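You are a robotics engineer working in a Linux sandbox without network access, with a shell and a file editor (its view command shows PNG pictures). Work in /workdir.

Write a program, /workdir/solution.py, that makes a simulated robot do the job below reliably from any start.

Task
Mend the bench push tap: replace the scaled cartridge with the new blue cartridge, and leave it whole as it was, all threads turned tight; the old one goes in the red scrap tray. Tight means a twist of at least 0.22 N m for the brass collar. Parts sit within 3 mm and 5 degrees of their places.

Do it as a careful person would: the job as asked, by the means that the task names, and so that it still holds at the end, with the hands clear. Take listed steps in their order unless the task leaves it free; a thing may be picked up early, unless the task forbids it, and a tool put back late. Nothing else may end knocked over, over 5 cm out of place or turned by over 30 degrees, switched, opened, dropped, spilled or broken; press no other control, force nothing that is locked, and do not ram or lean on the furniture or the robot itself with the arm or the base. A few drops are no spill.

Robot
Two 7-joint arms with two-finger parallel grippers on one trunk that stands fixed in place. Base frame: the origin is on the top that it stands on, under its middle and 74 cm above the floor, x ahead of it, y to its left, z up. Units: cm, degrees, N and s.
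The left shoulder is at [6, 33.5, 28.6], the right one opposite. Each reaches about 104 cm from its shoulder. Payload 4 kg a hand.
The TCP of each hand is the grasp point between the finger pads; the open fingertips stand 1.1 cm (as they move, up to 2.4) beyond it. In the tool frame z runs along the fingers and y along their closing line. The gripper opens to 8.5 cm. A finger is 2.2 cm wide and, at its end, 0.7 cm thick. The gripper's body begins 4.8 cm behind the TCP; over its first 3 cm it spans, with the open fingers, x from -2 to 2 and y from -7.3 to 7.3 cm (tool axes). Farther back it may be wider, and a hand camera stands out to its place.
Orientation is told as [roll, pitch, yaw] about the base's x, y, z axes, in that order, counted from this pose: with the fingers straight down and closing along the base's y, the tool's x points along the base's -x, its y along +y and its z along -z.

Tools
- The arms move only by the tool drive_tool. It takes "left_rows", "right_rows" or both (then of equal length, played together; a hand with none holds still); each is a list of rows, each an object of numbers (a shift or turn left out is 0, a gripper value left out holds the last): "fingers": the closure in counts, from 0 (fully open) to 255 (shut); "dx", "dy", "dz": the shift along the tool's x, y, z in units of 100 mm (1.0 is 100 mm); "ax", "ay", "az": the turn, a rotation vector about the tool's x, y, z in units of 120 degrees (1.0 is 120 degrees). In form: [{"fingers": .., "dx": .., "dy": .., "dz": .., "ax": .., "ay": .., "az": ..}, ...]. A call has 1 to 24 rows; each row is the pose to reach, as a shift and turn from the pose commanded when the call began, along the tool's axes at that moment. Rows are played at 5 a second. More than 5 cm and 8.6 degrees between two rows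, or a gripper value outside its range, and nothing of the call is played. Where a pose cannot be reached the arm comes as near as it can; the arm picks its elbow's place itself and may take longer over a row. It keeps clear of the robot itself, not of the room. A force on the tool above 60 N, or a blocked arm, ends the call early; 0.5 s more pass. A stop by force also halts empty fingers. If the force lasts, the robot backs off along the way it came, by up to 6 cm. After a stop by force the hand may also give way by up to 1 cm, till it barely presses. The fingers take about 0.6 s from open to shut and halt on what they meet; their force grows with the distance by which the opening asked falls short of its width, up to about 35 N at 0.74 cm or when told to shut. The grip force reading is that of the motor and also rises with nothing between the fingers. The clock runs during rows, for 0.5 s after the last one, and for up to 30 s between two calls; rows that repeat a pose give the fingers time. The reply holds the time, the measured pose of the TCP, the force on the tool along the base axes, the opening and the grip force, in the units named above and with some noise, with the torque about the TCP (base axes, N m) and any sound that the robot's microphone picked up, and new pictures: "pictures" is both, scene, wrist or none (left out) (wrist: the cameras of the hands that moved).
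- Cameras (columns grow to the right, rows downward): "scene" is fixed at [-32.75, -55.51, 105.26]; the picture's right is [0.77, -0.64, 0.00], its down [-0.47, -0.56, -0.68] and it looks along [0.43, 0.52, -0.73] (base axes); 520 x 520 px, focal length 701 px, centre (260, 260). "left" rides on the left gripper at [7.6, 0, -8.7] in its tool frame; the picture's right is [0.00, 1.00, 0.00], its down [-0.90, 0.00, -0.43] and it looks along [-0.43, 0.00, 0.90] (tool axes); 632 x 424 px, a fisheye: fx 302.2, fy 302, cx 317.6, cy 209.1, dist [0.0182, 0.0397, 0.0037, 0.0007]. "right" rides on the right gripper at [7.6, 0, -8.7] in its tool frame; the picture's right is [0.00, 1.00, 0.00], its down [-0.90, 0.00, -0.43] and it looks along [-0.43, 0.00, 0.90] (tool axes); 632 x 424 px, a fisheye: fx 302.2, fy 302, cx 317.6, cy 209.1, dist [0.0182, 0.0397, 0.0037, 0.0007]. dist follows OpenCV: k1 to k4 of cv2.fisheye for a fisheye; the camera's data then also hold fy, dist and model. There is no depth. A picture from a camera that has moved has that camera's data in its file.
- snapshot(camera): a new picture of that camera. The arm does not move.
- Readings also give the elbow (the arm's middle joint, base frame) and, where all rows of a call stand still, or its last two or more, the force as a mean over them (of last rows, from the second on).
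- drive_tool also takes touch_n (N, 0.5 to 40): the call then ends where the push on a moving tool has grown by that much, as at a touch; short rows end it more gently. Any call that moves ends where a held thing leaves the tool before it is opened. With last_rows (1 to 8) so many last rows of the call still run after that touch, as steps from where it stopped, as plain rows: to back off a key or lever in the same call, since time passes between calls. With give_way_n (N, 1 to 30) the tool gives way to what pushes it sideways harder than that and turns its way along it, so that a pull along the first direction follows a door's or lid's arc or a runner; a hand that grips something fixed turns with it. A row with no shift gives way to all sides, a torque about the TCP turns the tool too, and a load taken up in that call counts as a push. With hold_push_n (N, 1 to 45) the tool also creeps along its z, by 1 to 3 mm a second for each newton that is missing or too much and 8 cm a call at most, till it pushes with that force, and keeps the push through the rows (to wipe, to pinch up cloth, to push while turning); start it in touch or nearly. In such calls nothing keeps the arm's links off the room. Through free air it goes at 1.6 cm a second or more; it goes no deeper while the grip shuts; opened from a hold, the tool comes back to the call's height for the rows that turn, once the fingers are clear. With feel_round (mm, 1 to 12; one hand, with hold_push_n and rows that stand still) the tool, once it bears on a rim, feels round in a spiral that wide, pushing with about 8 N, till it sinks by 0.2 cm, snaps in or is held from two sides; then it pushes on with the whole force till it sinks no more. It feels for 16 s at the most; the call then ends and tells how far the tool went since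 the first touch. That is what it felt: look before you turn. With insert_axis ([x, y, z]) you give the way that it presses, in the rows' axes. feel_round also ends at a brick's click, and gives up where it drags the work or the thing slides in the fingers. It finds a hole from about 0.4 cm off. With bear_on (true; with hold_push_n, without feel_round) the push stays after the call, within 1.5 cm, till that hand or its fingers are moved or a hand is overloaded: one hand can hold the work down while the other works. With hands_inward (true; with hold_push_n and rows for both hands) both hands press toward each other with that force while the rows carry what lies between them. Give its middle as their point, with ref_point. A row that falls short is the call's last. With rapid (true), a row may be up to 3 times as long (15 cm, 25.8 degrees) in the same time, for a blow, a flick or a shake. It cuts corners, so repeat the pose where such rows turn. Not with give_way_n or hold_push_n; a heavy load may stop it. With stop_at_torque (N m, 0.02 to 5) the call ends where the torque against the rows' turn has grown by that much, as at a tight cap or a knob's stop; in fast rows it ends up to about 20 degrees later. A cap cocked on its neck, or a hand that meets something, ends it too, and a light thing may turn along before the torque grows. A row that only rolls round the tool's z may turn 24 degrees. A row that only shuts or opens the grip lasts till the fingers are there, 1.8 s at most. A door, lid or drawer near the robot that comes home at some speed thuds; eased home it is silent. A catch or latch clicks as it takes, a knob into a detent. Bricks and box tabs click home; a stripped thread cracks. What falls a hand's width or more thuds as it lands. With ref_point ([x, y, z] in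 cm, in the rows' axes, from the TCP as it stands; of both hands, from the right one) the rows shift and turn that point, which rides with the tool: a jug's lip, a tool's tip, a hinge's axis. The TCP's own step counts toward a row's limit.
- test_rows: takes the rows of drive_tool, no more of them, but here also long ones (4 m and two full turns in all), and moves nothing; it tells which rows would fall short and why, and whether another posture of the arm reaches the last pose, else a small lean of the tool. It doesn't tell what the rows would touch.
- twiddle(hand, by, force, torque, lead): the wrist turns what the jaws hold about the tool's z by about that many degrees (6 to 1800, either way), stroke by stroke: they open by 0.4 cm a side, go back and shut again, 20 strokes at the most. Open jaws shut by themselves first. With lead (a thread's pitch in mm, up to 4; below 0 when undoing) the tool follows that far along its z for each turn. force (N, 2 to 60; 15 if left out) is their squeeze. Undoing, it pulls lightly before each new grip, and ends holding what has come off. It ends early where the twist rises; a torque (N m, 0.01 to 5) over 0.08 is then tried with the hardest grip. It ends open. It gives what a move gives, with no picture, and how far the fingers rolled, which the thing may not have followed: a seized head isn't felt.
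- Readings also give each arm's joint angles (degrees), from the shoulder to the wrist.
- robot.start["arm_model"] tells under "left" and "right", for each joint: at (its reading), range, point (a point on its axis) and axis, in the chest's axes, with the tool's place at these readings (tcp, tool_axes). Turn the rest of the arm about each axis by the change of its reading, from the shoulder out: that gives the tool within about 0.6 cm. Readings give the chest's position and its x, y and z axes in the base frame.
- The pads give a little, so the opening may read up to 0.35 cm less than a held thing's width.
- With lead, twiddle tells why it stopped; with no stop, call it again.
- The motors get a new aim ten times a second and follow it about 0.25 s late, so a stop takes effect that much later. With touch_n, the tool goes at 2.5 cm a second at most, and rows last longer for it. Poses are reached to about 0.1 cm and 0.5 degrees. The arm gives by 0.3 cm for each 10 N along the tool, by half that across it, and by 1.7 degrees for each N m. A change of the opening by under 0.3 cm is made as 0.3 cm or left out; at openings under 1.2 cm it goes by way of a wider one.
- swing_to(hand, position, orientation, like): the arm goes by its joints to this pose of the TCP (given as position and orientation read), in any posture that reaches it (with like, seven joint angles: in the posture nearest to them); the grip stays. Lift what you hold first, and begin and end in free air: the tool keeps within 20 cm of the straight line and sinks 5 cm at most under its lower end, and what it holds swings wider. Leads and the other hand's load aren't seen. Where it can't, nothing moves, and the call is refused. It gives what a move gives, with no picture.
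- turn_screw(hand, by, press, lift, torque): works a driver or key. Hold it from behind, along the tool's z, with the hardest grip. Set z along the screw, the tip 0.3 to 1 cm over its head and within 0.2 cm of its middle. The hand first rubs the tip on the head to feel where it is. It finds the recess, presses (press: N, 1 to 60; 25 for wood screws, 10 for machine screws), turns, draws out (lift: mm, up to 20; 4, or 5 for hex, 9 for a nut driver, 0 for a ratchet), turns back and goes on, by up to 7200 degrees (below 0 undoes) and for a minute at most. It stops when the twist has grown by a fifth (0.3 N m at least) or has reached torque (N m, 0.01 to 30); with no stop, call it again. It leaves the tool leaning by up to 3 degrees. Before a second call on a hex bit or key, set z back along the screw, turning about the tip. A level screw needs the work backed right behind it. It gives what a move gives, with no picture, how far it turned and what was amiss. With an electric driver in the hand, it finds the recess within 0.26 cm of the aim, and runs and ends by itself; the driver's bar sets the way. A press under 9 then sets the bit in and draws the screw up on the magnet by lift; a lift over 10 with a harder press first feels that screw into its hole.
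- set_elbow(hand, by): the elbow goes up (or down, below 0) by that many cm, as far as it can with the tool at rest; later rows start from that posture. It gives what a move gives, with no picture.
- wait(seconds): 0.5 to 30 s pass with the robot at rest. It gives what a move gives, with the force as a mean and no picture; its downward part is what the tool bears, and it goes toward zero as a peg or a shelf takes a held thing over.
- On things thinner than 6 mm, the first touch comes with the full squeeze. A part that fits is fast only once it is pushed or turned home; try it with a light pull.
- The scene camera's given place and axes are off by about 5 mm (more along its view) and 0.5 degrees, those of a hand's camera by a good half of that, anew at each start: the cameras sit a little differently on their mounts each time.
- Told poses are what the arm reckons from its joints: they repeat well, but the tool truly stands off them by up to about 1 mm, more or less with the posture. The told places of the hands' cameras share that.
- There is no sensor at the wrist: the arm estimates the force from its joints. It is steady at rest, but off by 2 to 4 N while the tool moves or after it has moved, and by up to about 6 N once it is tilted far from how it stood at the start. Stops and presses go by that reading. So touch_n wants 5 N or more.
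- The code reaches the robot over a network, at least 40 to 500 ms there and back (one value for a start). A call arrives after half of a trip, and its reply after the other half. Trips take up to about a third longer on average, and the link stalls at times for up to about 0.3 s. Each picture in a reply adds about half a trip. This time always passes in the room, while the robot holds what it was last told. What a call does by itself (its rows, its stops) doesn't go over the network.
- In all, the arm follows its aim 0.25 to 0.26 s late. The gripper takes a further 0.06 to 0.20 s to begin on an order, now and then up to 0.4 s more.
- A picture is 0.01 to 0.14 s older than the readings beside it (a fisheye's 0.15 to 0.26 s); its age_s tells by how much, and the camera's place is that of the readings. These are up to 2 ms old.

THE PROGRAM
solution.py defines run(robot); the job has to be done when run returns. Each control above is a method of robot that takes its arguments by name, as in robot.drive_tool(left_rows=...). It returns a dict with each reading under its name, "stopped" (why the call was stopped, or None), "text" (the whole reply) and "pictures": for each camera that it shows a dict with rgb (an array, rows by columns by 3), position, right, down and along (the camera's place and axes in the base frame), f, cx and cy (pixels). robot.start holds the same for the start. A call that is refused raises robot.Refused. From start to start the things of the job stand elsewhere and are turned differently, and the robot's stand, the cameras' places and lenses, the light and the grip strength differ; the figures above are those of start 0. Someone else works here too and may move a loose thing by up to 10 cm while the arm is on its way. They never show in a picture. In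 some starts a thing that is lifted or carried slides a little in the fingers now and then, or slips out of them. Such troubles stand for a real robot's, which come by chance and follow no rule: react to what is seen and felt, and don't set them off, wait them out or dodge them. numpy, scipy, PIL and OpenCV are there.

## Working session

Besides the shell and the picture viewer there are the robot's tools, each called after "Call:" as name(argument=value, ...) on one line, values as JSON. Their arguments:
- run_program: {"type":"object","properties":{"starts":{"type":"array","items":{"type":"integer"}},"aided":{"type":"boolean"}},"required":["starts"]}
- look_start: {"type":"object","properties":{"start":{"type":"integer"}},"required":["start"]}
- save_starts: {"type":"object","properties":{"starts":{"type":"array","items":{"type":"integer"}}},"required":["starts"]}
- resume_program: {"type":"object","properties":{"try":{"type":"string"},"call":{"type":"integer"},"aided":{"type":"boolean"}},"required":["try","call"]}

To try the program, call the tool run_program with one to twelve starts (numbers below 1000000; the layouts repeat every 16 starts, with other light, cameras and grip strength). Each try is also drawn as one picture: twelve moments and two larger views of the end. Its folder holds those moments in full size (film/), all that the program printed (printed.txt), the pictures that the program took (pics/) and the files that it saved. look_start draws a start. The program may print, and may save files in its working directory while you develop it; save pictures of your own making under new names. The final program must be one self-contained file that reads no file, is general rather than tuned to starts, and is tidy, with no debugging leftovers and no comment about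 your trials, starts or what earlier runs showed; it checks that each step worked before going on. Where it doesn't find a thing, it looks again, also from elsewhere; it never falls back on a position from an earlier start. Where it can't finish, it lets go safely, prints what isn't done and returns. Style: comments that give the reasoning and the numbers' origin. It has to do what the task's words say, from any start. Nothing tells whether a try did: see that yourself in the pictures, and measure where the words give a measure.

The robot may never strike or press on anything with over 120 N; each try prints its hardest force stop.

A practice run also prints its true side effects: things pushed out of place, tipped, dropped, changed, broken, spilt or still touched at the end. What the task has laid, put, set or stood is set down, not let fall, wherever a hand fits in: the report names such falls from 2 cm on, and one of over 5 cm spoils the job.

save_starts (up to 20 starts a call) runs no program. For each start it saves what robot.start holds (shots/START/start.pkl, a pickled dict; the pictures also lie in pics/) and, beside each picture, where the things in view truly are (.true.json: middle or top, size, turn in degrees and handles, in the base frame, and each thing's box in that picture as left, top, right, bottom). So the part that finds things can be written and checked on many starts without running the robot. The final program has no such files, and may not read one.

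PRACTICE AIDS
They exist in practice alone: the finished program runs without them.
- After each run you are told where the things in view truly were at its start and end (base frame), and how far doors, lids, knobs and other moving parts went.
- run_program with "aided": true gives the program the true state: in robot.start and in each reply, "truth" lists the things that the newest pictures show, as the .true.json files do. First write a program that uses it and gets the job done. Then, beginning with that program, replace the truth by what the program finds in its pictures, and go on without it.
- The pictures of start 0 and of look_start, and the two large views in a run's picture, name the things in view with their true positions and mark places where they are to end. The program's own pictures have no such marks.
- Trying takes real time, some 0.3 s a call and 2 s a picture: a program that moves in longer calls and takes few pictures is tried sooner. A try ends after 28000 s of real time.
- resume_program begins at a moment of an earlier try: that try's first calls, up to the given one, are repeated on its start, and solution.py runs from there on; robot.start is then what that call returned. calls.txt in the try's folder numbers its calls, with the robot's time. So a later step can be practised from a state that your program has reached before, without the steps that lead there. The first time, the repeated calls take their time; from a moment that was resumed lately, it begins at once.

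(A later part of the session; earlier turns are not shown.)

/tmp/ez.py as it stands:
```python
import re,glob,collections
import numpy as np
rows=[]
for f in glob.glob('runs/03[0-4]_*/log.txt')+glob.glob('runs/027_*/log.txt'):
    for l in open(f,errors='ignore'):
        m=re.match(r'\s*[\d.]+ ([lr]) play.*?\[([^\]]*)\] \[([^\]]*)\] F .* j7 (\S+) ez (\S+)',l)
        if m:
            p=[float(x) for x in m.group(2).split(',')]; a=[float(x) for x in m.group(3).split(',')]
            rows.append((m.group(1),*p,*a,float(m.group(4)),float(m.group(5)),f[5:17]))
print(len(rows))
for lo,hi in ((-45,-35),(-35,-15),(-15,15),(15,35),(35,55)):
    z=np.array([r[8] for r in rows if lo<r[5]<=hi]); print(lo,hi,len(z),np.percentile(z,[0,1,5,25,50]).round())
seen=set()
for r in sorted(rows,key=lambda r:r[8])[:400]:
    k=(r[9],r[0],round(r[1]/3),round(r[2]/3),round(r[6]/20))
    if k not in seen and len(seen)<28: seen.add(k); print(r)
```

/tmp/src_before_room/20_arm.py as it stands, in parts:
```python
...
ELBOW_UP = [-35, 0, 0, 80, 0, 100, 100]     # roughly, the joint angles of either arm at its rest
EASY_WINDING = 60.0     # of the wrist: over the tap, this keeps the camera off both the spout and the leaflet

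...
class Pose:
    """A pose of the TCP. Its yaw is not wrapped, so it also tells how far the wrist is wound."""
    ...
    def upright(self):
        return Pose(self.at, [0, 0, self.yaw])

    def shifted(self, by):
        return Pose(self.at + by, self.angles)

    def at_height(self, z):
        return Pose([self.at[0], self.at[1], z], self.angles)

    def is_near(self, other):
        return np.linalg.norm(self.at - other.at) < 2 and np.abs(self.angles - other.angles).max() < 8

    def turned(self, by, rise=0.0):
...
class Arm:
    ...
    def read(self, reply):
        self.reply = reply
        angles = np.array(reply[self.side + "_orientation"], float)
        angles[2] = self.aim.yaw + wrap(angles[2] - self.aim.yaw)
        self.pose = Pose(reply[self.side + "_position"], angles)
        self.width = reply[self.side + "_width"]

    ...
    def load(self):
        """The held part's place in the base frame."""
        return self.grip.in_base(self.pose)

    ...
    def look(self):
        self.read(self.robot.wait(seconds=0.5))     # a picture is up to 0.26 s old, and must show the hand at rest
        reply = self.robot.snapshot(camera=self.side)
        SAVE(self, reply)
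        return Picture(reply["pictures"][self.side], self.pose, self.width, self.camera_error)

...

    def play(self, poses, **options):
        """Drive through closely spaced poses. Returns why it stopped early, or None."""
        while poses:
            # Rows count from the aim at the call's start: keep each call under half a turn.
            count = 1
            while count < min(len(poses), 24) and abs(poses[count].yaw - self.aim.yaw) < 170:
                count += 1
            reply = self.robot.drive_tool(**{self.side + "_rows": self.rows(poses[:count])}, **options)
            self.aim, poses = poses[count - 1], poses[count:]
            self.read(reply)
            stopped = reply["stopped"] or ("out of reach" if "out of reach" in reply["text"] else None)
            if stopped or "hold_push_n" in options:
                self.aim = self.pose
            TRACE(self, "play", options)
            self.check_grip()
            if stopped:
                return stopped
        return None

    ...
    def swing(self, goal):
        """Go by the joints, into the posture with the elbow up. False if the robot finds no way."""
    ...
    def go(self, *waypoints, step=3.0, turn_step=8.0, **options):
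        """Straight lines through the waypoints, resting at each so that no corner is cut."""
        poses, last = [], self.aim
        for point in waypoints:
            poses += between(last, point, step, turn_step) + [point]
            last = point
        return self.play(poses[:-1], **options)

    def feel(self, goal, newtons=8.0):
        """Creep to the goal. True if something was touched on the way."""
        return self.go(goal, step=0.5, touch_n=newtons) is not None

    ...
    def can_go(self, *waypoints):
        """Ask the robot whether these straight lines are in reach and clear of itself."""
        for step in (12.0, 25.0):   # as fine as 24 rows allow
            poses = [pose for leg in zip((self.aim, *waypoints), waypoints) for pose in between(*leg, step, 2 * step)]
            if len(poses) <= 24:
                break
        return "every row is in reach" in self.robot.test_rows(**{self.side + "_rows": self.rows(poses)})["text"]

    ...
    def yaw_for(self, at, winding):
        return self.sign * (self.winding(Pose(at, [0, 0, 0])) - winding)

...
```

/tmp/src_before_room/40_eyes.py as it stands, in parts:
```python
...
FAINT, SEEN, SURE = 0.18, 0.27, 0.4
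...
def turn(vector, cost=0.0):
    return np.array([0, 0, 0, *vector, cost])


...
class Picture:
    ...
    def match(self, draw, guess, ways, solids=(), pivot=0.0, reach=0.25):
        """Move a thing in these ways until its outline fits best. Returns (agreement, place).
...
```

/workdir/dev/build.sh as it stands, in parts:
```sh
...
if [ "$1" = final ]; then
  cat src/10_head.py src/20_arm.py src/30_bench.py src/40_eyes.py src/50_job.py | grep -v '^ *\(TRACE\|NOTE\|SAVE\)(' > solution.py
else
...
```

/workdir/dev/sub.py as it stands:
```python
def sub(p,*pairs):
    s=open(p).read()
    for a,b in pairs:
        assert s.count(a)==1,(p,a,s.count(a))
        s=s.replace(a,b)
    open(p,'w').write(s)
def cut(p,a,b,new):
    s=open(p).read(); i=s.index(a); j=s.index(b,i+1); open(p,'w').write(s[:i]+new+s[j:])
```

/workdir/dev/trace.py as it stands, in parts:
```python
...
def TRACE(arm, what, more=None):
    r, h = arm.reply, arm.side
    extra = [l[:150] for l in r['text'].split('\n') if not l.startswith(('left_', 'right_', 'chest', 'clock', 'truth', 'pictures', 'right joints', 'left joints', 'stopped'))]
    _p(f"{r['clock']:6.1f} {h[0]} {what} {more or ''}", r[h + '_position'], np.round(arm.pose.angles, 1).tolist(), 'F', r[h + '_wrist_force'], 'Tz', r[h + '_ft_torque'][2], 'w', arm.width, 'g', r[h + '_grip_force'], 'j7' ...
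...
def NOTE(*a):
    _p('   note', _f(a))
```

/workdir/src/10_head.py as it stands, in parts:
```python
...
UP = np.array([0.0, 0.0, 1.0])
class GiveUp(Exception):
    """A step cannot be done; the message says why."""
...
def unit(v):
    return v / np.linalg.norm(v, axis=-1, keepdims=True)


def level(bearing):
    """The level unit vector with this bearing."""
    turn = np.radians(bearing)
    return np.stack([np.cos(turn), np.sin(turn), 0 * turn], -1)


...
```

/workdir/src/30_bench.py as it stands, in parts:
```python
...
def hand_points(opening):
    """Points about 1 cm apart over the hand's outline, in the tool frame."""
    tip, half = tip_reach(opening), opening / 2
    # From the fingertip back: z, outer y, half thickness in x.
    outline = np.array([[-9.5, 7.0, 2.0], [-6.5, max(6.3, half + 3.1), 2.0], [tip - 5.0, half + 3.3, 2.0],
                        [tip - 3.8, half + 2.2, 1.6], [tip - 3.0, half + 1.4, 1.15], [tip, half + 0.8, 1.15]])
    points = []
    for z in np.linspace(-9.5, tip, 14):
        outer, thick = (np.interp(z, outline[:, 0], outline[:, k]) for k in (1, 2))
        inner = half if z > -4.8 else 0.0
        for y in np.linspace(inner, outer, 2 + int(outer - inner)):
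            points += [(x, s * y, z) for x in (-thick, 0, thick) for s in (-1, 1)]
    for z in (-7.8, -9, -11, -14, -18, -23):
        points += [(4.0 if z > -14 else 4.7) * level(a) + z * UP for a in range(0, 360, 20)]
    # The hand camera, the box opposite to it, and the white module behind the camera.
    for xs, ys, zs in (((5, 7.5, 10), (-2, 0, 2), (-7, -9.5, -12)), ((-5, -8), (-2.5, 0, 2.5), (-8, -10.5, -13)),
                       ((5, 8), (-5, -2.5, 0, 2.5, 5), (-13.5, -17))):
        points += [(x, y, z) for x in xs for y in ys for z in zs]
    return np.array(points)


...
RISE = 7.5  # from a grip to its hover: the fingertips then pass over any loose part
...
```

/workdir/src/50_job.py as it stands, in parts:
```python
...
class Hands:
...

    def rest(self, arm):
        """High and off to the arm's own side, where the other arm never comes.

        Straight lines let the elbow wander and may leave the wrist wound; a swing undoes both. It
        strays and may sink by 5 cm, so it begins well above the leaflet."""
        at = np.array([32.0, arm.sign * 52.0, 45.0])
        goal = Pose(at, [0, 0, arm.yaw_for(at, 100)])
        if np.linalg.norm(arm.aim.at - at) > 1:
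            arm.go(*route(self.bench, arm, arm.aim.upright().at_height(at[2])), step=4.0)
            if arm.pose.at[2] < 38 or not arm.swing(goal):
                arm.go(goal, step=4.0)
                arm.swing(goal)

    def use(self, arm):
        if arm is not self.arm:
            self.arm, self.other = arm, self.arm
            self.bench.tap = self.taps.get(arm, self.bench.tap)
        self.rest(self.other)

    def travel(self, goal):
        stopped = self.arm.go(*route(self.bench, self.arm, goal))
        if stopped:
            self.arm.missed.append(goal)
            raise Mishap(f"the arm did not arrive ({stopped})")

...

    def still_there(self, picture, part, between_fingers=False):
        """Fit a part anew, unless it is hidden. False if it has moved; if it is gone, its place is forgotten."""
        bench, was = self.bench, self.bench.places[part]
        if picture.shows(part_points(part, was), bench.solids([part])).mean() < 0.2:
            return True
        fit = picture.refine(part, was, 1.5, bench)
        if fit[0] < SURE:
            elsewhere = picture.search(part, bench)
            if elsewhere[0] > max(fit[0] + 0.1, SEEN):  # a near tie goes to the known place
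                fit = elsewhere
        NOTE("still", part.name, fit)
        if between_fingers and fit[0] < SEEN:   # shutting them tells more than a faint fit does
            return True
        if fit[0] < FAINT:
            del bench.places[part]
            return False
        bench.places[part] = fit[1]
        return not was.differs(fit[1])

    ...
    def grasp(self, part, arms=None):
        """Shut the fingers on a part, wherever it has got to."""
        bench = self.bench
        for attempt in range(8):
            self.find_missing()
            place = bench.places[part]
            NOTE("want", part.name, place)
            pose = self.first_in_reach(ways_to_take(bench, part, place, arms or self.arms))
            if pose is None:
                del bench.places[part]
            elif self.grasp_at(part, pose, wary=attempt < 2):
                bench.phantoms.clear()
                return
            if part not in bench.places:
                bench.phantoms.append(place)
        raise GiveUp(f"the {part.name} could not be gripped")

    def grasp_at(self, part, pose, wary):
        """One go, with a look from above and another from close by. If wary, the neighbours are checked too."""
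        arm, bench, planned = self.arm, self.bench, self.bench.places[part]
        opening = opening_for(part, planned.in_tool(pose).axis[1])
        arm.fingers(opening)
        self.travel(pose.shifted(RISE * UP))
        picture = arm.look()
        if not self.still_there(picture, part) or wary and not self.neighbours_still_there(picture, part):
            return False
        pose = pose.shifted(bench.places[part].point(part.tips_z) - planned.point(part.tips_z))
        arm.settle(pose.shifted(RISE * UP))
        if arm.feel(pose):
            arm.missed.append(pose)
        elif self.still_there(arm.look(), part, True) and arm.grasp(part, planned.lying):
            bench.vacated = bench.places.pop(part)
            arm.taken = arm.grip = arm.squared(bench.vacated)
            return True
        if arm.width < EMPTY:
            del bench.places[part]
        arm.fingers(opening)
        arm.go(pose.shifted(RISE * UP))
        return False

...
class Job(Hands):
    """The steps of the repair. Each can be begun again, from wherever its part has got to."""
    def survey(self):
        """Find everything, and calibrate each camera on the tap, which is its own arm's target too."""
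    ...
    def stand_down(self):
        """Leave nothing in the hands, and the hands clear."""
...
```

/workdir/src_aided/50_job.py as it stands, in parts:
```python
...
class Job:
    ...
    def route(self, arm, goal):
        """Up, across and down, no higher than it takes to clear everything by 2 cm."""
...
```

```bash
cd /workdir; cat > /tmp/ez3.py <<'E'
import numpy as np
np.set_printoptions(suppress=True,linewidth=170)
T=np.load('/tmp/T.npy')
for name,s in (('lean>25',T[abs(T[:,3])>25]),('5..25',T[(abs(T[:,3])<=25)&(abs(T[:,3])>5)]),('upright',T[abs(T[:,3])<=5])):
    print(name,len(s),' rows: d, cols: winding -150..150 step 30; min ez (n)')
    for d in range(24,72,3):
        r=s[(s[:,6]>=d)&(s[:,6]<d+3)]
        if len(r): print('%3d'%d,' '.join(('%3d(%3d)'%(c[:,2].min(),min(len(c),999)) if len(c) else '   .    ') for w in range(-150,150,30) for c in [r[(r[:,5]>=w)&(r[:,5]<w+30)]]))
E
python /tmp/ez3.py; grep -a 'stopped in' runs/034_start248/log.txt | sed 's/.*stopped in row [0-9]* //' | cut -c1-60 | sort | uniq -c; grep -a -n 'force stop\|hardest' runs/034_start248/log.txt | head -3 | cut -c1-400
```

```text
lean>25 1069  rows: d, cols: winding -150..150 step 30; min ez (n)
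 24   5( 22)    .      44(  3)  48( 14)  53(  2)    .      22( 23)    .        .      49( 15)
 27   6( 58)    .      63(  3)  63(  4)  56(  8)  20(  4)  14( 28)    .      57(  3)  44( 26)
 30    .        .        .      49( 24)  50(  6)  47(  4)  22( 12)    .      64(  1)  39(  5)
 33  13(  4)    .        .      48( 18)  56(  8)  53(  6)    .        .        .      49(  4)
 36    .        .        .        .      66(  4)  40( 21)  51(  4)    .        .        .    
 39    .      50( 17)    .      53(  5)  57(  1)  54(  2)  40(  2)  43( 13)  37(  5)    .    
 42    .      56(  2)  44(  8)  52( 16)    .        .        .      42( 14)  47(  6)  56(  2)
 45  49(  5)  52(  5)  42( 13)    .        .      70(  1)  53(  1)  39(  9)  41(  8)  58(  9)
 48    .      43( 16)    .        .        .        .        .      42( 28)  45(  6)  62(  1)
 51    .      45( 10)    .      49(  2)    .      56(  1)  54(  3)  43( 18)  27( 17)    .    
 54  50(  1)    .      49(  1)  51(  6)    .      50(  7)  49( 19)  45( 17)  48(  1)    .    
 57  44( 58)    .        .      27( 29)  46( 18)  46(  1)  43( 66)  48( 12)  33(  9)  32(  4)
 60  43( 16)    .        .      33( 20)  45( 24)  45(  5)  42( 13)    .        .      42(  9)
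 63    .        .        .      43( 10)  41( 15)  42( 22)    .        .      64(  1)  26(  4)
 66    .        .        .      40(  8)  40( 35)  45(  5)  36(  7)    .        .      26(  8)
 69    .        .        .        .      35( 17)  36(  8)    .        .        .      28( 13)
5..25 738  rows: d, cols: winding -150..150 step 30; min ez (n)
 24    .        .        .        .        .      59(  4)  65(  2)  64(  4)    .      64(  2)
 27    .        .        .        .        .      64(  4)  69(  3)  68(  2)  63(  4)  68(  2)
 30    .        .        .        .        .      70(  1)  65(  3)  54(  6)    .        .    
 33    .        .        .        .        .        .        .      67(  3)    .        .    
 39    .      57(  2)    .      68(  1)  55( 14)  68(  1)  63(  4)    .        .        .    
 42    .      59(  3)  58(  1)  65(  1)  58( 17)  56(  8)  56( 29)  63(  1)    .        .    
 45    .      62(  2)  61(  2)  57(  5)  57( 36)  53( 61)  54( 40)  53(  6)  56(  2)    .    
 48  63(  1)  63(  5)  60(  2)  59(  6)  55( 47)  49( 50)  51( 52)  52( 18)  52( 13)  52( 30)
 51  55(  1)    .        .      58(  3)  55( 11)  50( 47)  55( 14)  52( 10)  49( 11)  47(  7)
 54    .      50(  9)  54(  2)  52(  4)  52( 16)  49( 31)  50( 12)    .      51(  5)  51(  5)
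 57    .        .      49( 12)    .        .        .        .        .        .      40(  1)
 60  61(  1)    .      49(  4)    .      65(  1)    .      68(  3)    .      63(  3)    .    
 63    .      58(  1)  52(  3)    .      67(  1)    .        .      62(  3)  56(  3)    .    
 66    .        .      56(  2)    .      43(  1)  64(  3)    .      64(  1)  64(  1)    .    
 69    .        .      56(  2)    .      44(  3)    .        .        .      63(  1)    .    
upright 9842  rows: d, cols: winding -150..150 step 30; min ez (n)
 24    .      59(  3)  55(  2)  56(  2)  56(  2)  59(  8)  58(  7)  61(  7)  64(  3)    .    
 27    .      59(  3)  49(  1)  58(  2)  43( 13)  64( 19)  59( 21)  62( 21)  68(  3)    .    
 30    .        .      49(  2)  68(  1)  61(  9)  67(  6)  63(  2)  56(  6)  63(  4)    .    
 33    .      64(  3)  65(155)  60(  2)  64(  4)    .      61(  6)  66(  6)  56(191)  70(  1)
 36    .        .        .      59(  3)    .      62( 60)  63( 20)  58( 33)  58(  4)  57(  8)
 39    .      57(  3)  59(  2)  58( 90)  58(999)  58( 97)  48(305)  56(378)  49( 93)  41(726)
 42  65(  1)  58(  7)  59(  3)  57( 33)  55( 67)  52(100)  51(408)  40(566)  49( 35)  61( 14)
 45  60(  1)  54( 16)  55( 43)  58(239)  51( 30)  56( 96)  42(178)  41(184)  48(135)  41( 12)
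 48  57(  2)  49( 11)  50( 90)  59( 65)  52( 25)  44( 45)  46(282)  42(503)  44(634)  57(  8)
 51  55(  4)  54(  9)  54(124)  55(  3)  56(  6)  48( 19)  47(226)  46(372)  43(230)  50( 11)
 54    .      57(  4)  57( 32)  58( 16)  51( 28)  44( 28)  52( 46)  51( 74)  42( 85)  54(  6)
 57    .      55(  2)  51( 90)  49(  3)  49(  9)  48( 20)  42( 42)  45( 34)  43(192)  42( 41)
 60    .      65(  5)  62(  5)  60(  4)  49( 17)  48( 21)  46( 38)  46( 18)  46( 10)  62( 27)
 63    .      65(  5)  58(  7)  56(  7)  52(  5)  48( 11)  58( 13)  56( 20)  58(  7)  63(  2)
 66  64(  2)  58(  2)  62( 14)  59(  3)  56(  2)  57(  3)  63( 14)  60( 29)  63( 20)  66(  4)
 69  64(  1)  56(  2)    .      58(  1)    .        .      61( 15)  58( 13)  61(  4)  61(  3)
      4 (left hand): the force on the tool changed by as much 
      2 (left hand): the force on the tool changed by as much ['hard
      3 (left hand): the force on the tool changed by as much ['stop
      2 (right hand): the force on the tool changed by as muc 
369: 674.1 r swing  [48.19, -17.13, 46.77] [1.3, -10.6, -59.5] F [1.1, -0.9, 1.0] Tz 0.09 w 3.77 g 0.1 j7 90.7 ez 68.19 stopped (right hand): the force on the tool passed its limit at 60 N ( ['stops so far: 1, the hardest at 60 N']
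371: 675.9 l fingers 6.75 [31.91, 52.01, 44.98] [0.0, 0.2, 115.6] F [0.3, 1.4, 0.3] Tz 0.1 w 6.8 g 0.0 j7 101.7 ez 70.6  ['stops so far: 1, the hardest at 60 N']
372: 682.4 l play  [16.96, -11.17, 34.8] [-0.3, 0.2, 45.4] F [-0.5, 0.7, -1.4] Tz 0.12 w 6.8 g 0.0 j7 42.9 ez 66.7  ['stops so far: 1, the hardest at 60 N']
```

```bash
cd /workdir; sed -n 360,373p runs/034_start248/log.txt | grep -av shot | cut -c1-260; cat > /tmp/sw.py <<'E'
import re,glob,collections
C=collections.Counter(); odd=[]
for f in sorted(glob.glob('runs/03[0-4]_*/log.txt')):
    prev={}
    for l in open(f,errors='ignore'):
        m=re.match(r'\s*([\d.]+) ([lr]) (play|swing|fingers).*?\[([^\]]*)\] \[([^\]]*)\] F .* j7 (\S+) ez (\S+)',l)
        if not m: continue
        if m.group(3)=='swing' and m.group(2) in prev:
            p=prev[m.group(2)]; dt=float(m.group(1))-float(p.group(1))
            if 'stopped' in l or dt>6.5: odd.append((f[5:17],m.group(2),round(dt,1),p.group(4),p.group(5),p.group(6),'stopped' in l))
            C[round(dt)]+=1
        prev[m.group(2)]=m
print(sorted(C.items())); 
for o in odd[:25]: print(o)
E
python /tmp/sw.py
```

```text
 659.2 r play {'touch_n': 6.0} [28.11, 20.93, 6.41] [0.2, 0.5, -22.3] F [1.7, 0.3, 0.9] Tz -0.01 w 1.77 g 33.1 j7 51.7 ez 43.31 stopped in row 7 (right hand): the force on the tool changed by as muc 
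   note load 0.58 <[0.06, -0.0, 6.5] t179 b0> <[28.02, 21.0, -0.09] t0 b-119>
 662.4 r fingers 3.77 [28.12, 20.93, 6.39] [0.2, 0.5, -21.8] F [1.9, 0.6, -0.4] Tz 0.02 w 3.77 g 0.0 j7 52.2 ez 43.31  
 663.8 r play  [28.15, 21.0, 13.89] [0.3, 0.6, -21.8] F [1.1, -1.2, -0.4] Tz -0.08 w 3.77 g 0.0 j7 55.1 ez 46.98  
   note still blue cartridge 0.42 <[27.96, 20.93, 0.0] t0 b0>
   note want chrome cap <[16.0, -13.87, 0.0] t0 b0>
 670.8 r play  [28.15, 21.04, 40.69] [-0.1, 0.2, -22.2] F [1.7, -0.5, -1.4] Tz -0.05 w 3.77 g 0.0 j7 83.1 ez 56.59  ['right hand out of reach, approached as far as the arm can: row 9 (row 9: joint 6 at its end (1 is at the shoulder); short by 0.6 cm and 0.0 de
 674.1 r swing  [48.19, -17.13, 46.77] [1.3, -10.6, -59.5] F [1.1, -0.9, 1.0] Tz 0.09 w 3.77 g 0.1 j7 90.7 ez 68.19 stopped (right hand): the force on the tool passed its limit at 60 N ( ['stops so far: 1, the hardest at 60 N']
   note chosen left [16.0, -13.87, 3.55] [0.0, 0.0, 41.89]
 675.9 l fingers 6.75 [31.91, 52.01, 44.98] [0.0, 0.2, 115.6] F [0.3, 1.4, 0.3] Tz 0.1 w 6.8 g 0.0 j7 101.7 ez 70.6  ['stops so far: 1, the hardest at 60 N']
 682.4 l play  [16.96, -11.17, 34.8] [-0.3, 0.2, 45.4] F [-0.5, 0.7, -1.4] Tz 0.12 w 6.8 g 0.0 j7 42.9 ez 66.7  ['stops so far: 1, the hardest at 60 N']
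 685.9 l play  [16.31, -14.13, 11.41] [-0.3, 0.2, 42.2] F [0.4, -0.1, -1.0] Tz 0.04 w 6.77 g 0.0 j7 33.4 ez 60.1  ['stops so far: 1, the hardest at 60 N']
[(1, 2), (2, 1), (3, 68), (4, 81), (5, 84), (6, 38), (7, 104), (8, 63), (9, 7), (10, 17), (11, 5), (12, 6), (13, 3)]
('030_start205', 'l', 7.0, '6.74, -12.11, 44.98', '-0.2, 0.0, 32.0', '73.8', False)
('030_start205', 'l', 8.7, '10.07, -12.88, 44.9', '0.3, 50.1, 4.5', '115.5', False)
('030_start205', 'r', 10.1, '18.57, -13.79, 44.98', '0.4, 49.0, -198.5', '-84.1', False)
('030_start206', 'l', 7.6, '41.64, 34.99, 45.0', '0.0, -0.2, 0.0', '150.7', False)
('030_start206', 'l', 7.8, '18.93, -0.99, 45.1', '0.0, -0.4, 50.2', '74.1', False)
('030_start207', 'l', 7.9, '8.91, -12.95, 45.0', '0.0, 0.0, -21.7', '127.1', False)
('030_start207', 'l', 7.7, '19.95, -15.03, 44.96', '0.1, 0.1, -9.0', '127.5', False)
('030_start207', 'l', 7.5, '17.1, -13.79, 45.1', '-0.2, 0.5, 42.9', '73.6', False)
('030_start208', 'l', 6.7, '1.9, -17.89, 45.04', '0.1, 0.2, 25.0', '60.0', False)
('030_start208', 'r', 7.0, '16.93, 23.38, 42.97', '0.0, 1.2, -101.2', '1.2', False)
('030_start208', 'r', 10.1, '9.01, 12.95, 45.04', '-0.2, -0.1, -159.1', '-79.2', False)
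('030_start208', 'r', 10.1, '8.97, 12.97, 45.06', '-0.2, 0.2, -159.2', '-79.4', False)
('030_start209', 'l', 7.2, '7.91, -12.84, 44.99', '-0.3, -0.1, 32.4', '73.8', False)
('030_start210', 'l', 6.9, '9.05, -13.88, 45.07', '-0.1, 0.0, 33.3', '76.1', False)
('030_start210', 'r', 6.8, '19.0, -0.78, 44.96', '0.0, -9.3, -51.4', '69.0', False)
('030_start210', 'l', 6.6, '19.99, 0.0, 45.04', '0.1, -0.2, -2.8', '129.1', False)
('030_start210', 'r', 9.1, '18.33, -13.73, 45.05', '-0.2, 49.3, -198.0', '-62.9', False)
('030_start211', 'l', 7.5, '19.93, -0.05, 45.05', '-0.2, -0.2, -2.3', '124.0', False)
('030_start211', 'l', 8.2, '3.94, -12.05, 45.05', '0.1, -0.6, 147.6', '-46.7', False)
('030_start211', 'l', 7.5, '4.01, -12.0, 45.02', '-0.1, -9.9, 57.3', '41.3', False)
('030_start211', 'l', 7.5, '3.89, -12.15, 44.99', '-0.2, -9.8, 57.4', '40.6', False)
('030_start212', 'r', 7.7, '14.99, 17.91, 44.94', '-0.2, -0.6, -40.3', '75.1', False)
('030_start212', 'l', 7.5, '8.88, -12.93, 45.03', '-0.2, -0.2, -21.6', '128.3', False)
('030_start212', 'l', 8.4, '2.01, -12.07, 45.02', '0.2, 0.2, 144.5', '-47.2', False)
('030_start212', 'l', 7.6, '20.12, 0.04, 44.99', '0.0, 0.0, -2.7', '124.9', False)
```

```bash
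cd /workdir; cp -r src /tmp/src_before_elbow; cat > /tmp/e11.py <<'E'
exec(open('dev/sub.py').read())
sub('src/20_arm.py',
 ("EASY_WINDING = 60.0 ", "LOW_ELBOW = 36.0    # any lower, and the arm may touch the leaflet, whose top is at 26.5\nEASY_WINDING = 60.0 "),
 ("""            # Rows count from the aim at the call's start: keep each call under half a turn.
            count = 1
            while count < min(len(poses), 24) and abs(poses[count].yaw - self.aim.yaw) < 170:
                count += 1
""","""            count = 1
            while count < min(len(poses), 24) and self.one_call_to(poses[count]):
                count += 1
            if poses[count - 1].leans and not self.elbow_is_up() and poses[count - 1].at[2] < self.aim.at[2]:
                return "the elbow is too low"
"""),
 ("    def play(self, poses, **options):", '''    def one_call_to(self, pose):
        """Rows count from the aim at the call's start, so a call stays under half a turn. While the
        hand leans, the elbow drifts down, so calls are short enough to keep an eye on it."""
        if pose.leans or self.aim.leans:
            return self.aim.is_near(pose, 9.0, 20.0)
        return abs(pose.yaw - self.aim.yaw) < 170

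    def elbow_is_up(self):
        """Raise it, if it might get too low within a call."""
        if self.reply[self.side + "_elbow"][2] < LOW_ELBOW + 12:
            self.read(self.robot.set_elbow(hand=self.side, by=30.0))
            TRACE(self, "elbow")
        return self.reply[self.side + "_elbow"][2] > LOW_ELBOW

    def play(self, poses, **options):'''),
 ("""    def is_near(self, other):
        return np.linalg.norm(self.at - other.at) < 2 and np.abs(self.angles - other.angles).max() < 8
""","""    def is_near(self, other, way=2.0, turn=8.0):
        return np.linalg.norm(self.at - other.at) < way and np.abs(self.angles - other.angles).max() < turn
"""),
)
cut('src/50_job.py','    def rest(self, arm):','    def use(self, arm):','''    def rest(self, arm):
        """High and off to the arm's own side, where the other arm never comes.

        Straight lines let the elbow wander and may leave the wrist wound; a swing undoes both. It arcs
        round the shoulder and may sink by 5 cm, so it begins drawn in, well off the wall and the leaflet."""
        at = np.array([32.0, arm.sign * 52.0, 45.0])
        goal = Pose(at, [0, 0, arm.yaw_for(at, 100)])
        if np.linalg.norm(arm.aim.at - at) > 1:
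            out = (arm.aim.at - arm.shoulder) * [1, 1, 0]
            drawn_in = arm.aim.upright().shifted(-max(np.linalg.norm(out) - 35.0, 0) * unit(out)).at_height(at[2])
            if arm.go(*route(self.bench, arm, drawn_in), step=4.0) or not arm.swing(goal):
                arm.go(goal, step=4.0)
                arm.swing(goal)

''')
sub('src/50_job.py',
 ('''    def still_there(self, picture, part, between_fingers=False):
        """Fit a part anew, unless it is hidden. False if it has moved; if it is gone, its place is forgotten."""''',
  '''    def still_there(self, picture, part, trust=0.1, between_fingers=False):
        """Fit a part anew, unless it is hidden. False if it has moved; if it is gone, its place is forgotten.

        A fit elsewhere has to beat the one at the known place by `trust`."""'''),
 ("max(fit[0] + 0.1, SEEN):  # a near tie goes to the known place", "max(fit[0] + trust, SURE if between_fingers else SEEN):"),
 ("self.grasp_at(part, pose, wary=attempt < 2)", "self.grasp_at(part, pose, attempt)"),
 ('''    def grasp_at(self, part, pose, wary):
        """One go, with a look from above and another from close by. If wary, the neighbours are checked too."""
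        arm, bench, planned = self.arm, self.bench, self.bench.places[part]
''','''    def grasp_at(self, part, pose, attempt):
        """One go, with a look from above and another from close by.

        Later goes are slower to change their mind, or two rival fits could take turns for ever."""
        arm, bench, planned, trust = self.arm, self.bench, self.bench.places[part], 0.1 * (attempt + 1)
'''),
 ("if not self.still_there(picture, part) or wary and not", "if not self.still_there(picture, part, trust) or attempt < 2 and not"),
 ("self.still_there(arm.look(), part, True) and", "self.still_there(arm.look(), part, trust, between_fingers=True) and"),
)
E
python /tmp/e11.py; grep -n 'def TRACE' -A4 dev/trace.py | head -3 >/dev/null
cat > dev/elb.py <<'E'


def run(robot):
    job = Job(robot); job.survey(); b = job.bench
    A = {a.side[0]: a for a in job.arms}
    tests = [('l', 3.15, 16.3, 50, 158), ('l', 15, -17.3, 50, -21), ('l', 8.2, -19, 50, 1), ('l', 14.7, -18.2, 50, 20),
             ('l', 4.2, -17.4, -40, 162.6), ('l', 3.1, 13.6, -40, 2.8), ('l', 14.6, -16.5, 50, -35.5),
             ('r', 18.3, -15.7, 50, -202), ('r', 5.9, -13.9, 50, -163), ('r', 2.5, -13.8, -40, 9.6), ('r', 6.6, -20.5, -40, -17),
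             ('r', 28, 21, 0, -22), ('l', 22, -24, 0, 45), ('r', 15, 18, 0, -40), ('l', 9, -13, 0, 33)]
    for s, x, y, lean, yaw in tests:
        arm = A[s]; job.use(arm); pose = Pose([x, y, 3.5 if lean else 9], [0, lean, yaw])
        NOTE("test", s, pose.at, pose.angles)
        if not arm.can_go(*route(b, arm, pose.shifted(RISE * UP)), pose):
            job.rest(arm)
            if not arm.can_go(*route(b, arm, pose.shifted(RISE * UP)), pose):
                print(s, x, y, lean, yaw, "cannot"); continue
        try:
            job.travel(pose.shifted(RISE * UP)); t = arm.feel(pose)
            print(s, x, y, lean, yaw, "touch", t, "elbow", arm.reply[arm.side + "_elbow"])
            arm.go(pose.shifted(RISE * UP))
        except Mishap as e:
            print(s, x, y, lean, yaw, e, arm.reply[arm.side + "_elbow"])
    job.stand_down()
E
sh dev/build.sh dev dev/elb.py
```

```text
1556 solution.py
```

Call:
run_program(starts=[235,234], aided=true)

```text
start 235: the program ran to its end; ended at 490 s after 238 calls; force stops 0; side effects: none; picture: runs/035_start235/film.png
truly, at the start (base frame, cm): blue cartridge middle [18.9, 8.4, 3.2], turned 79.0 degrees; chrome push cap middle [19.0, -1.0, 12.1], turned -90.0 degrees; scrap top [15.0, 19.0, 0.4], turned -87.0 degrees; push tap leaflet middle [35.7, 3.3, 13.3], turned -85.0 degrees; red scrap tray middle [15.0, 19.0, 1.6], turned -87.0 degrees
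truly, at the end (base frame, cm): blue cartridge middle [18.9, 8.4, 3.2], turned 79.0 degrees; chrome push cap middle [19.0, -1.0, 12.1], turned -90.0 degrees; scrap top [15.0, 19.0, 0.4], turned -87.0 degrees; dispenser tank body middle [18.5, -51.0, 7.6], turned -90.0 degrees; dispenser leaflet middle [38.9, -66.0, 13.3], turned -90.0 degrees
l 3.15 16.3 50 158 touch False elbow [-29.8, 37.2, 50.3]
l 15 -17.3 50 -21 touch False elbow [26.58, -1.59, 40.6]
l 8.2 -19 50 1 touch False elbow [22.91, -0.51, 47.5]
l 14.7 -18.2 50 20 touch False elbow [30.91, 6.3, 49.51]
l 4.2 -17.4 -40 162.6 touch False elbow [12.5, -3.3, 48.82]
l 3.1 13.6 -40 2.8 touch False elbow [-19.62, 17.39, 58.11]
l 14.6 -16.5 50 -35.5 touch False elbow [22.32, -4.7, 37.59]
r 18.3 -15.7 50 -202 touch False elbow [-20.59, -8.21, 49.8]
r 5.9 -13.9 50 -163 touch False elbow [-30.2, -30.8, 49.89]
r 2.5 -13.8 -40 9.6 touch False elbow [-13.2, -8.9, 57.2]
r 6.6 -20.5 -40 -17 touch False elbow [-11.71, -8.5, 57.87]
r 28 21 0 -22 touch False elbow [10.3, -0.3, 54.69]
l 22 -24 0 45 touch False elbow [25.61, 4.6, 52.69]
r 15 18 0 -40 touch False elbow [24.0, -7.2, 56.51]
l 9 -13 0 33 touch False elbow [-5.09, 7.01, 59.81]

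start 234: the program ran to its end; ended at 484 s after 242 calls; force stops 0; side effects: none; picture: runs/035_start234/film.png
truly, at the start (base frame, cm): blue cartridge middle [25.4, -3.8, 3.2], turned 9.0 degrees; chrome push cap middle [19.0, -1.0, 12.1], turned -90.0 degrees; scrap top [15.0, 19.0, 0.4], turned -87.0 degrees; push tap leaflet middle [39.1, 3.3, 13.3], turned -92.0 degrees
truly, at the end (base frame, cm): blue cartridge middle [25.4, -3.8, 3.2], turned 9.0 degrees; chrome push cap middle [19.0, -1.0, 12.1], turned -90.0 degrees; scrap top [15.0, 19.0, 0.4], turned -87.0 degrees; dispenser tank body middle [18.5, -51.0, 7.6], turned -90.0 degrees; dispenser leaflet middle [38.9, -66.0, 13.3], turned -90.0 degrees
l 3.15 16.3 50 158 touch False elbow [-29.83, 37.1, 50.3]
l 15 -17.3 50 -21 touch False elbow [26.4, -1.8, 40.59]
l 8.2 -19 50 1 touch False elbow [22.79, -0.6, 47.58]
l 14.7 -18.2 50 20 touch False elbow [30.9, 6.2, 49.4]
l 4.2 -17.4 -40 162.6 touch False elbow [12.8, -3.19, 48.92]
l 3.1 13.6 -40 2.8 touch False elbow [-19.21, 16.99, 58.2]
l 14.6 -16.5 50 -35.5 touch False elbow [22.0, -4.89, 37.59]
r 18.3 -15.7 50 -202 touch False elbow [-20.3, -8.11, 50.11]
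r 5.9 -13.9 50 -163 touch False elbow [-30.31, -31.01, 49.79]
r 2.5 -13.8 -40 9.6 touch False elbow [-13.3, -9.21, 57.39]
r 6.6 -20.5 -40 -17 touch False elbow [-11.51, -8.5, 58.02]
r 28 21 0 -22 touch False elbow [10.71, -0.5, 54.8]
l 22 -24 0 45 touch False elbow [26.0, 4.62, 52.39]
r 15 18 0 -40 touch False elbow [22.91, -7.02, 57.01]
l 9 -13 0 33 touch False elbow [-5.0, 6.91, 59.81]
```

```bash
cd /workdir; grep -a -c 'leant' runs/035_*/log.txt; grep -a -h 'out of reach\|stopped' runs/035_*/log.txt | sed 's/ F .* j7/ j7/' | cut -c1-250 | head; grep -a -h ' ez ' runs/035_*/log.txt | sed 's/.* ez \([0-9.]*\).*/\1/' | sort -n | head -5 | tr '\n' ' '; echo; grep -a -B1 ' elbow ' runs/035_start235/log.txt | grep -av '^--' | sed 's/ F .* j7/ j7/' | cut -c1-170 | head -16; grep -a ' swing ' runs/035_start235/log.txt | cut -c1-70
```

```text
runs/035_start234/log.txt:0
runs/035_start235/log.txt:1
 152.2 l elbow  [14.96, -17.29, 13.67] [0.0, -0.1, -20.8] j7 114.7 ez 62.1  ['left hand out of reach, approached as far as the arm can: row 1']
 157.7 l elbow  [15.01, -17.32, 11.01] [0.2, 42.7, -20.9] j7 136.3 ez 48.11  ['left hand out of reach, approached as far as the arm can: row 1']
 160.4 l elbow  [14.96, -17.31, 11.01] [0.1, 50.0, -21.0] j7 141.0 ez 45.2  ['left hand out of reach, approached as far as the arm can: row 1']
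 165.2 l elbow  [14.98, -17.28, 3.53] [0.1, 50.0, -21.0] j7 144.5 ez 40.59  ['left hand out of reach, approached as far as the arm can: row 1']
 168.1 l elbow  [15.01, -17.33, 11.02] [0.1, 50.0, -21.0] j7 140.7 ez 45.1  ['left hand out of reach, approached as far as the arm can: row 1']
 189.2 l elbow  [8.19, -18.94, 3.5] [0.0, 50.0, 1.1] j7 144.1 ez 47.58  ['left hand out of reach, approached as far as the arm can: row 1']
 276.6 l elbow  [14.61, -16.5, 10.94] [-0.1, 43.1, -35.8] j7 155.7 ez 46.0  ['left hand out of reach, approached as far as the arm can: row 1']
 279.0 l elbow  [14.62, -16.52, 10.99] [0.1, 49.8, -35.2] j7 151.6 ez 42.3  ['left hand out of reach, approached as far as the arm can: row 1']
 283.7 l elbow  [14.62, -16.52, 3.45] [0.1, 49.8, -35.2] j7 153.8 ez 37.7  ['left hand out of reach, approached as far as the arm can: row 1']
 286.1 l elbow  [14.59, -16.47, 10.96] [0.1, 49.8, -35.2] j7 151.4 ez 42.4  ['left hand out of reach, approached as far as the arm can: row 1']
37.59 37.59 37.7 37.7 40.59 
 144.3 l play  [14.94, -17.32, 13.66] [0.0, 0.0, -21.0] j7 69.5 ez 40.92  
 147.7 l elbow  [14.95, -17.34, 13.71] [-0.1, 0.0, -20.9] j7 107.8 ez 61.5  ['left hand out of reach, approached as far as the arm can: row 1']
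 151.9 l play  [15.02, -17.27, 10.98] [0.0, 43.0, -21.1] j7 127.1 ez 45.9  
 153.9 l elbow  [15.0, -17.28, 11.0] [0.0, 42.9, -21.0] j7 141.5 ez 48.61  ['left hand out of reach, approached as far as the arm can: row 1']
 155.3 l play  [15.05, -17.29, 11.02] [-0.1, 50.0, -21.1] j7 140.8 ez 45.19  
 156.4 l elbow  [15.04, -17.29, 11.03] [-0.1, 50.0, -21.1] j7 140.8 ez 45.19  ['left hand out of reach, approached as far as the arm can: row 1']
 160.2 l play {'touch_n': 8.0} [15.0, -17.3, 3.52] [-0.1, 50.0, -21.1] j7 144.3 ez 40.6  
 161.3 l elbow  [15.0, -17.3, 3.53] [-0.1, 50.0, -21.1] j7 144.3 ez 40.6  ['left hand out of reach, approached as far as the arm can: row 1']
   note test l [8.2, -19.0, 3.5] [0.0, 50.0, 1.0]
 164.6 l elbow  [14.99, -17.26, 10.99] [-0.1, 50.0, -21.1] j7 141.2 ez 45.29  ['left hand out of reach, approached as far as the arm can: row 1']
 185.7 l play {'touch_n': 8.0} [8.23, -18.95, 3.49] [0.1, 50.0, 1.2] j7 143.9 ez 47.5  
 186.8 l elbow  [8.21, -18.97, 3.54] [0.0, 50.0, 1.1] j7 143.9 ez 47.59  ['left hand out of reach, approached as far as the arm can: row 1']
 273.7 l play  [14.6, -16.45, 11.06] [-0.1, 42.8, -35.7] j7 156.0 ez 46.32  
 274.8 l elbow  [14.6, -16.43, 11.04] [-0.1, 42.9, -35.7] j7 156.0 ez 46.19  ['left hand out of reach, approached as far as the arm can: row 1']
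 276.2 l play  [14.59, -16.52, 11.04] [0.0, 49.8, -35.7] j7 152.3 ez 42.21  
 277.3 l elbow  [14.59, -16.53, 11.03] [0.0, 49.8, -35.7] j7 152.3 ez 42.21  ['left hand out of reach, approached as far as the arm can: row 1']
   5.2 r swing  [31.98, -52.03, 45.0] [0.0, 0.0, -115.8] F [2.6, 1.1, 
  13.1 l swing  [31.94, 51.98, 45.01] [0.0, -0.2, 115.2] F [0.6, 0.4, 
  67.7 r swing  [31.95, -51.98, 45.0] [0.0, 0.1, -115.6] F [0.8, 0.9, 
 300.4 l swing  [31.98, 52.0, 44.97] [0.0, 0.1, 115.3] F [1.1, -1.1, -
 418.0 r swing  [31.95, -52.02, 44.97] [-0.1, 0.2, -115.5] F [2.9, 1.1
 442.4 l swing  [31.99, 52.0, 44.94] [0.0, 0.2, 115.3] F [-2.4, -0.7, 
 464.3 r swing  [31.97, -51.99, 44.99] [-0.1, -0.1, -115.7] F [1.6, 1.
 489.7 l swing  [31.96, 51.97, 44.96] [0.0, 0.2, 115.2] F [-1.0, -2.2,
```

```bash
cd /workdir; grep -a -B4 -A1 'leant' runs/035_start235/log.txt | sed 's/ F .* j7/ j7/' | cut -c1-250;  grep -a ' play ' runs/035_*/log.txt | grep -a 'out of reach\|stopped' | sed 's/ F .* j7/ j7/' | cut -c1-250 | head; cat > /tmp/ez4.py <<'E'
exec(open('/tmp/ez.py').read().split('print(len(rows))')[0].replace("glob.glob('runs/03[0-4]_*/log.txt')+glob.glob('runs/027_*/log.txt')","glob.glob('runs/032_*/log.txt')"))
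seen=set()
for r in sorted(rows,key=lambda r:r[8])[:300]:
    k=(r[0],round(r[1]/3),round(r[2]/3))
    if k not in seen and len(seen)<10: seen.add(k); print(r)
E
python /tmp/ez4.py
```

```text
 202.0 l play  [14.69, -18.17, 11.0] [0.1, 14.3, 20.1] j7 104.0 ez 60.89  
 203.2 l play  [14.7, -18.17, 10.99] [-0.1, 28.4, 19.8] j7 118.6 ez 59.7  
 204.4 l play  [14.63, -18.23, 11.03] [0.1, 42.6, 19.8] j7 129.2 ez 56.71  
 205.8 l play  [14.69, -18.17, 11.01] [0.2, 50.0, 20.4] j7 133.8 ez 54.59  
 209.6 l play {'touch_n': 8.0} [14.72, -18.17, 3.44] [0.1, 50.1, 20.2] j7 140.0 ez 49.51  ['the left forearm leant on something, up to 7 N']
 211.0 l play  [14.72, -18.15, 11.01] [0.0, 49.9, 20.1] j7 133.9 ez 54.69  
('l', 19.05, -0.98, 12.05, -0.2, 0.2, -24.6, 64.8, 42.19, '032_start234')
('l', 22.11, -22.84, 2.19, 0.0, -0.4, 75.6, 64.4, 46.79, '032_start228')
('l', 7.38, -13.09, 2.4, 0.2, 0.0, 31.3, 6.8, 47.51, '032_start225')
('l', 22.5, -22.75, 6.35, 0.2, -0.1, 46.2, 28.6, 48.6, '032_start233')
('l', 18.99, -14.05, 3.53, 0.0, -0.2, 45.2, 12.0, 48.7, '032_start234')
('l', 7.88, -17.95, 2.42, 0.2, -0.3, 16.9, 34.8, 50.69, '032_start229')
('r', 15.1, 19.05, 6.73, 0.0, 0.3, -9.9, 52.1, 50.99, '032_start231')
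('l', 24.55, -6.4, 19.58, -0.1, 0.2, -4.4, 66.6, 51.0, '032_start234')
('l', 20.0, -15.01, 23.93, 0.0, 0.0, -8.9, 71.7, 51.78, '032_start234')
('l', 8.98, -12.83, 2.38, 0.3, -0.2, 33.7, 13.9, 52.72, '032_start233')
```

```bash
cd /workdir; cat > /tmp/e12.py <<'E'
exec(open('dev/sub.py').read())
sub('src/30_bench.py',
 ("""    for z in (-7.8, -9, -11, -14, -18, -23):
        points += [(4.0 if z > -14 else 4.7) * level(a) + z * UP for a in range(0, 360, 20)]
""","""    # The wrist, back to the far side of its bending joint.
    for radius, zs in ((4.0, (-7.8, -9, -11)), (4.7, (-14, -18, -23)), (5.2, (-27, -31, -34))):
        points += [radius * level(bearing) + z * UP for z in zs for bearing in range(0, 360, 20)]
"""),
)
sub('src/50_job.py',
 ("""            arm.go(pose.shifted(RISE * UP))
        raise GiveUp(f"the {part.name} could not be set down")""","""            arm.go(pose.shifted(RISE * UP))
            arm.missed.append(pose)
        raise GiveUp(f"the {part.name} could not be set down")"""),
)
E
python /tmp/e12.py; awk '/dropped on purpose/{c++} c>=3' runs/034_start244/log.txt | grep -a '^ *note\|fingers  \|stopped' | grep -av 'tray shows\|still blue\|still brass' | sed 's/ F .* w / w /' | cut -c1-130 | awk '/note seek/{n++; last=$0; next} {if(n){print "   ("n" seeks)"; n=0}; print}' | head -50; grep -a 'set down' runs/034_start244/log.txt | tail -4
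```

```text
   note MISHAP dropped on purpose [7.9, -4.4, 2.4] 90
   (10 seeks)
   note want chrome cap <[9.62, -2.38, 2.4] t90 b-128>
   (10 seeks)
   note want chrome cap <[6.8, -6.58, 2.4] t90 b59>
   (10 seeks)
   note want chrome cap <[8.95, -5.04, 5.1] t180 b0>
   note chosen left [9.07, -5.39, 3.8] [0.0, -20.0, 109.14]
   note still chrome cap 0.24 <[9.1, -5.63, 5.1] t180 b0>
   note still chrome cap 0.33 <[10.54, -3.32, 2.4] t90 b-154>
   note want chrome cap <[10.54, -3.32, 2.4] t90 b-154>
   (10 seeks)
   note want chrome cap <[9.26, -5.12, 5.1] t180 b0>
   note chosen left [9.39, -5.48, 3.8] [0.0, -20.0, 109.59]
   note still chrome cap 0.24 <[9.48, -5.81, 5.1] t180 b0>
   note want chrome cap <[9.48, -5.81, 5.1] t180 b0>
   note chosen left [9.5, -6.0, 3.71] [0.0, -10.0, 94.83]
   note still chrome cap 0.22 <[9.07, -5.5, 5.1] t180 b0>
   note still chrome cap 0.21 <[10.07, -6.84, 5.1] t180 b0>
1317.6 l fingers  [9.11, -5.68, 3.73] [0.1, -10.0, 94.6] w 6.59 g 23.8 j7 31.4 ez 58.19  
   note want chrome cap <[9.07, -5.5, 5.1] t180 b0>
   note chosen left [9.09, -5.69, 3.71] [0.0, -10.0, 94.27]
   note still chrome cap 0.22 <[9.6, -5.47, 5.1] t180 b0>
   note still chrome cap 0.22 <[10.6, -6.97, 5.1] t180 b0>
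1354.2 l fingers  [9.63, -5.71, 3.73] [0.1, -9.9, 94.1] w 6.59 g 23.8 j7 33.0 ez 58.02  
   note want chrome cap <[9.6, -5.47, 5.1] t180 b0>
   note chosen left [9.64, -5.84, 3.8] [0.0, -20.0, 95.05]
   note still chrome cap 0.27 <[10.23, -6.25, 5.1] t180 b0>
   note set down left [20.28, -24.3, 2.27] [0.0, -19.38, 133.53]
   note set down left [6.9, -11.93, 3.06] [0.0, 0.0, 136.06]
   note set down left [7.36, -10.4, 6.3] [0.0, 50.0, 212.42]
   note set down left [8.01, -9.97, 6.2] [0.0, 0.32, 77.42]
```

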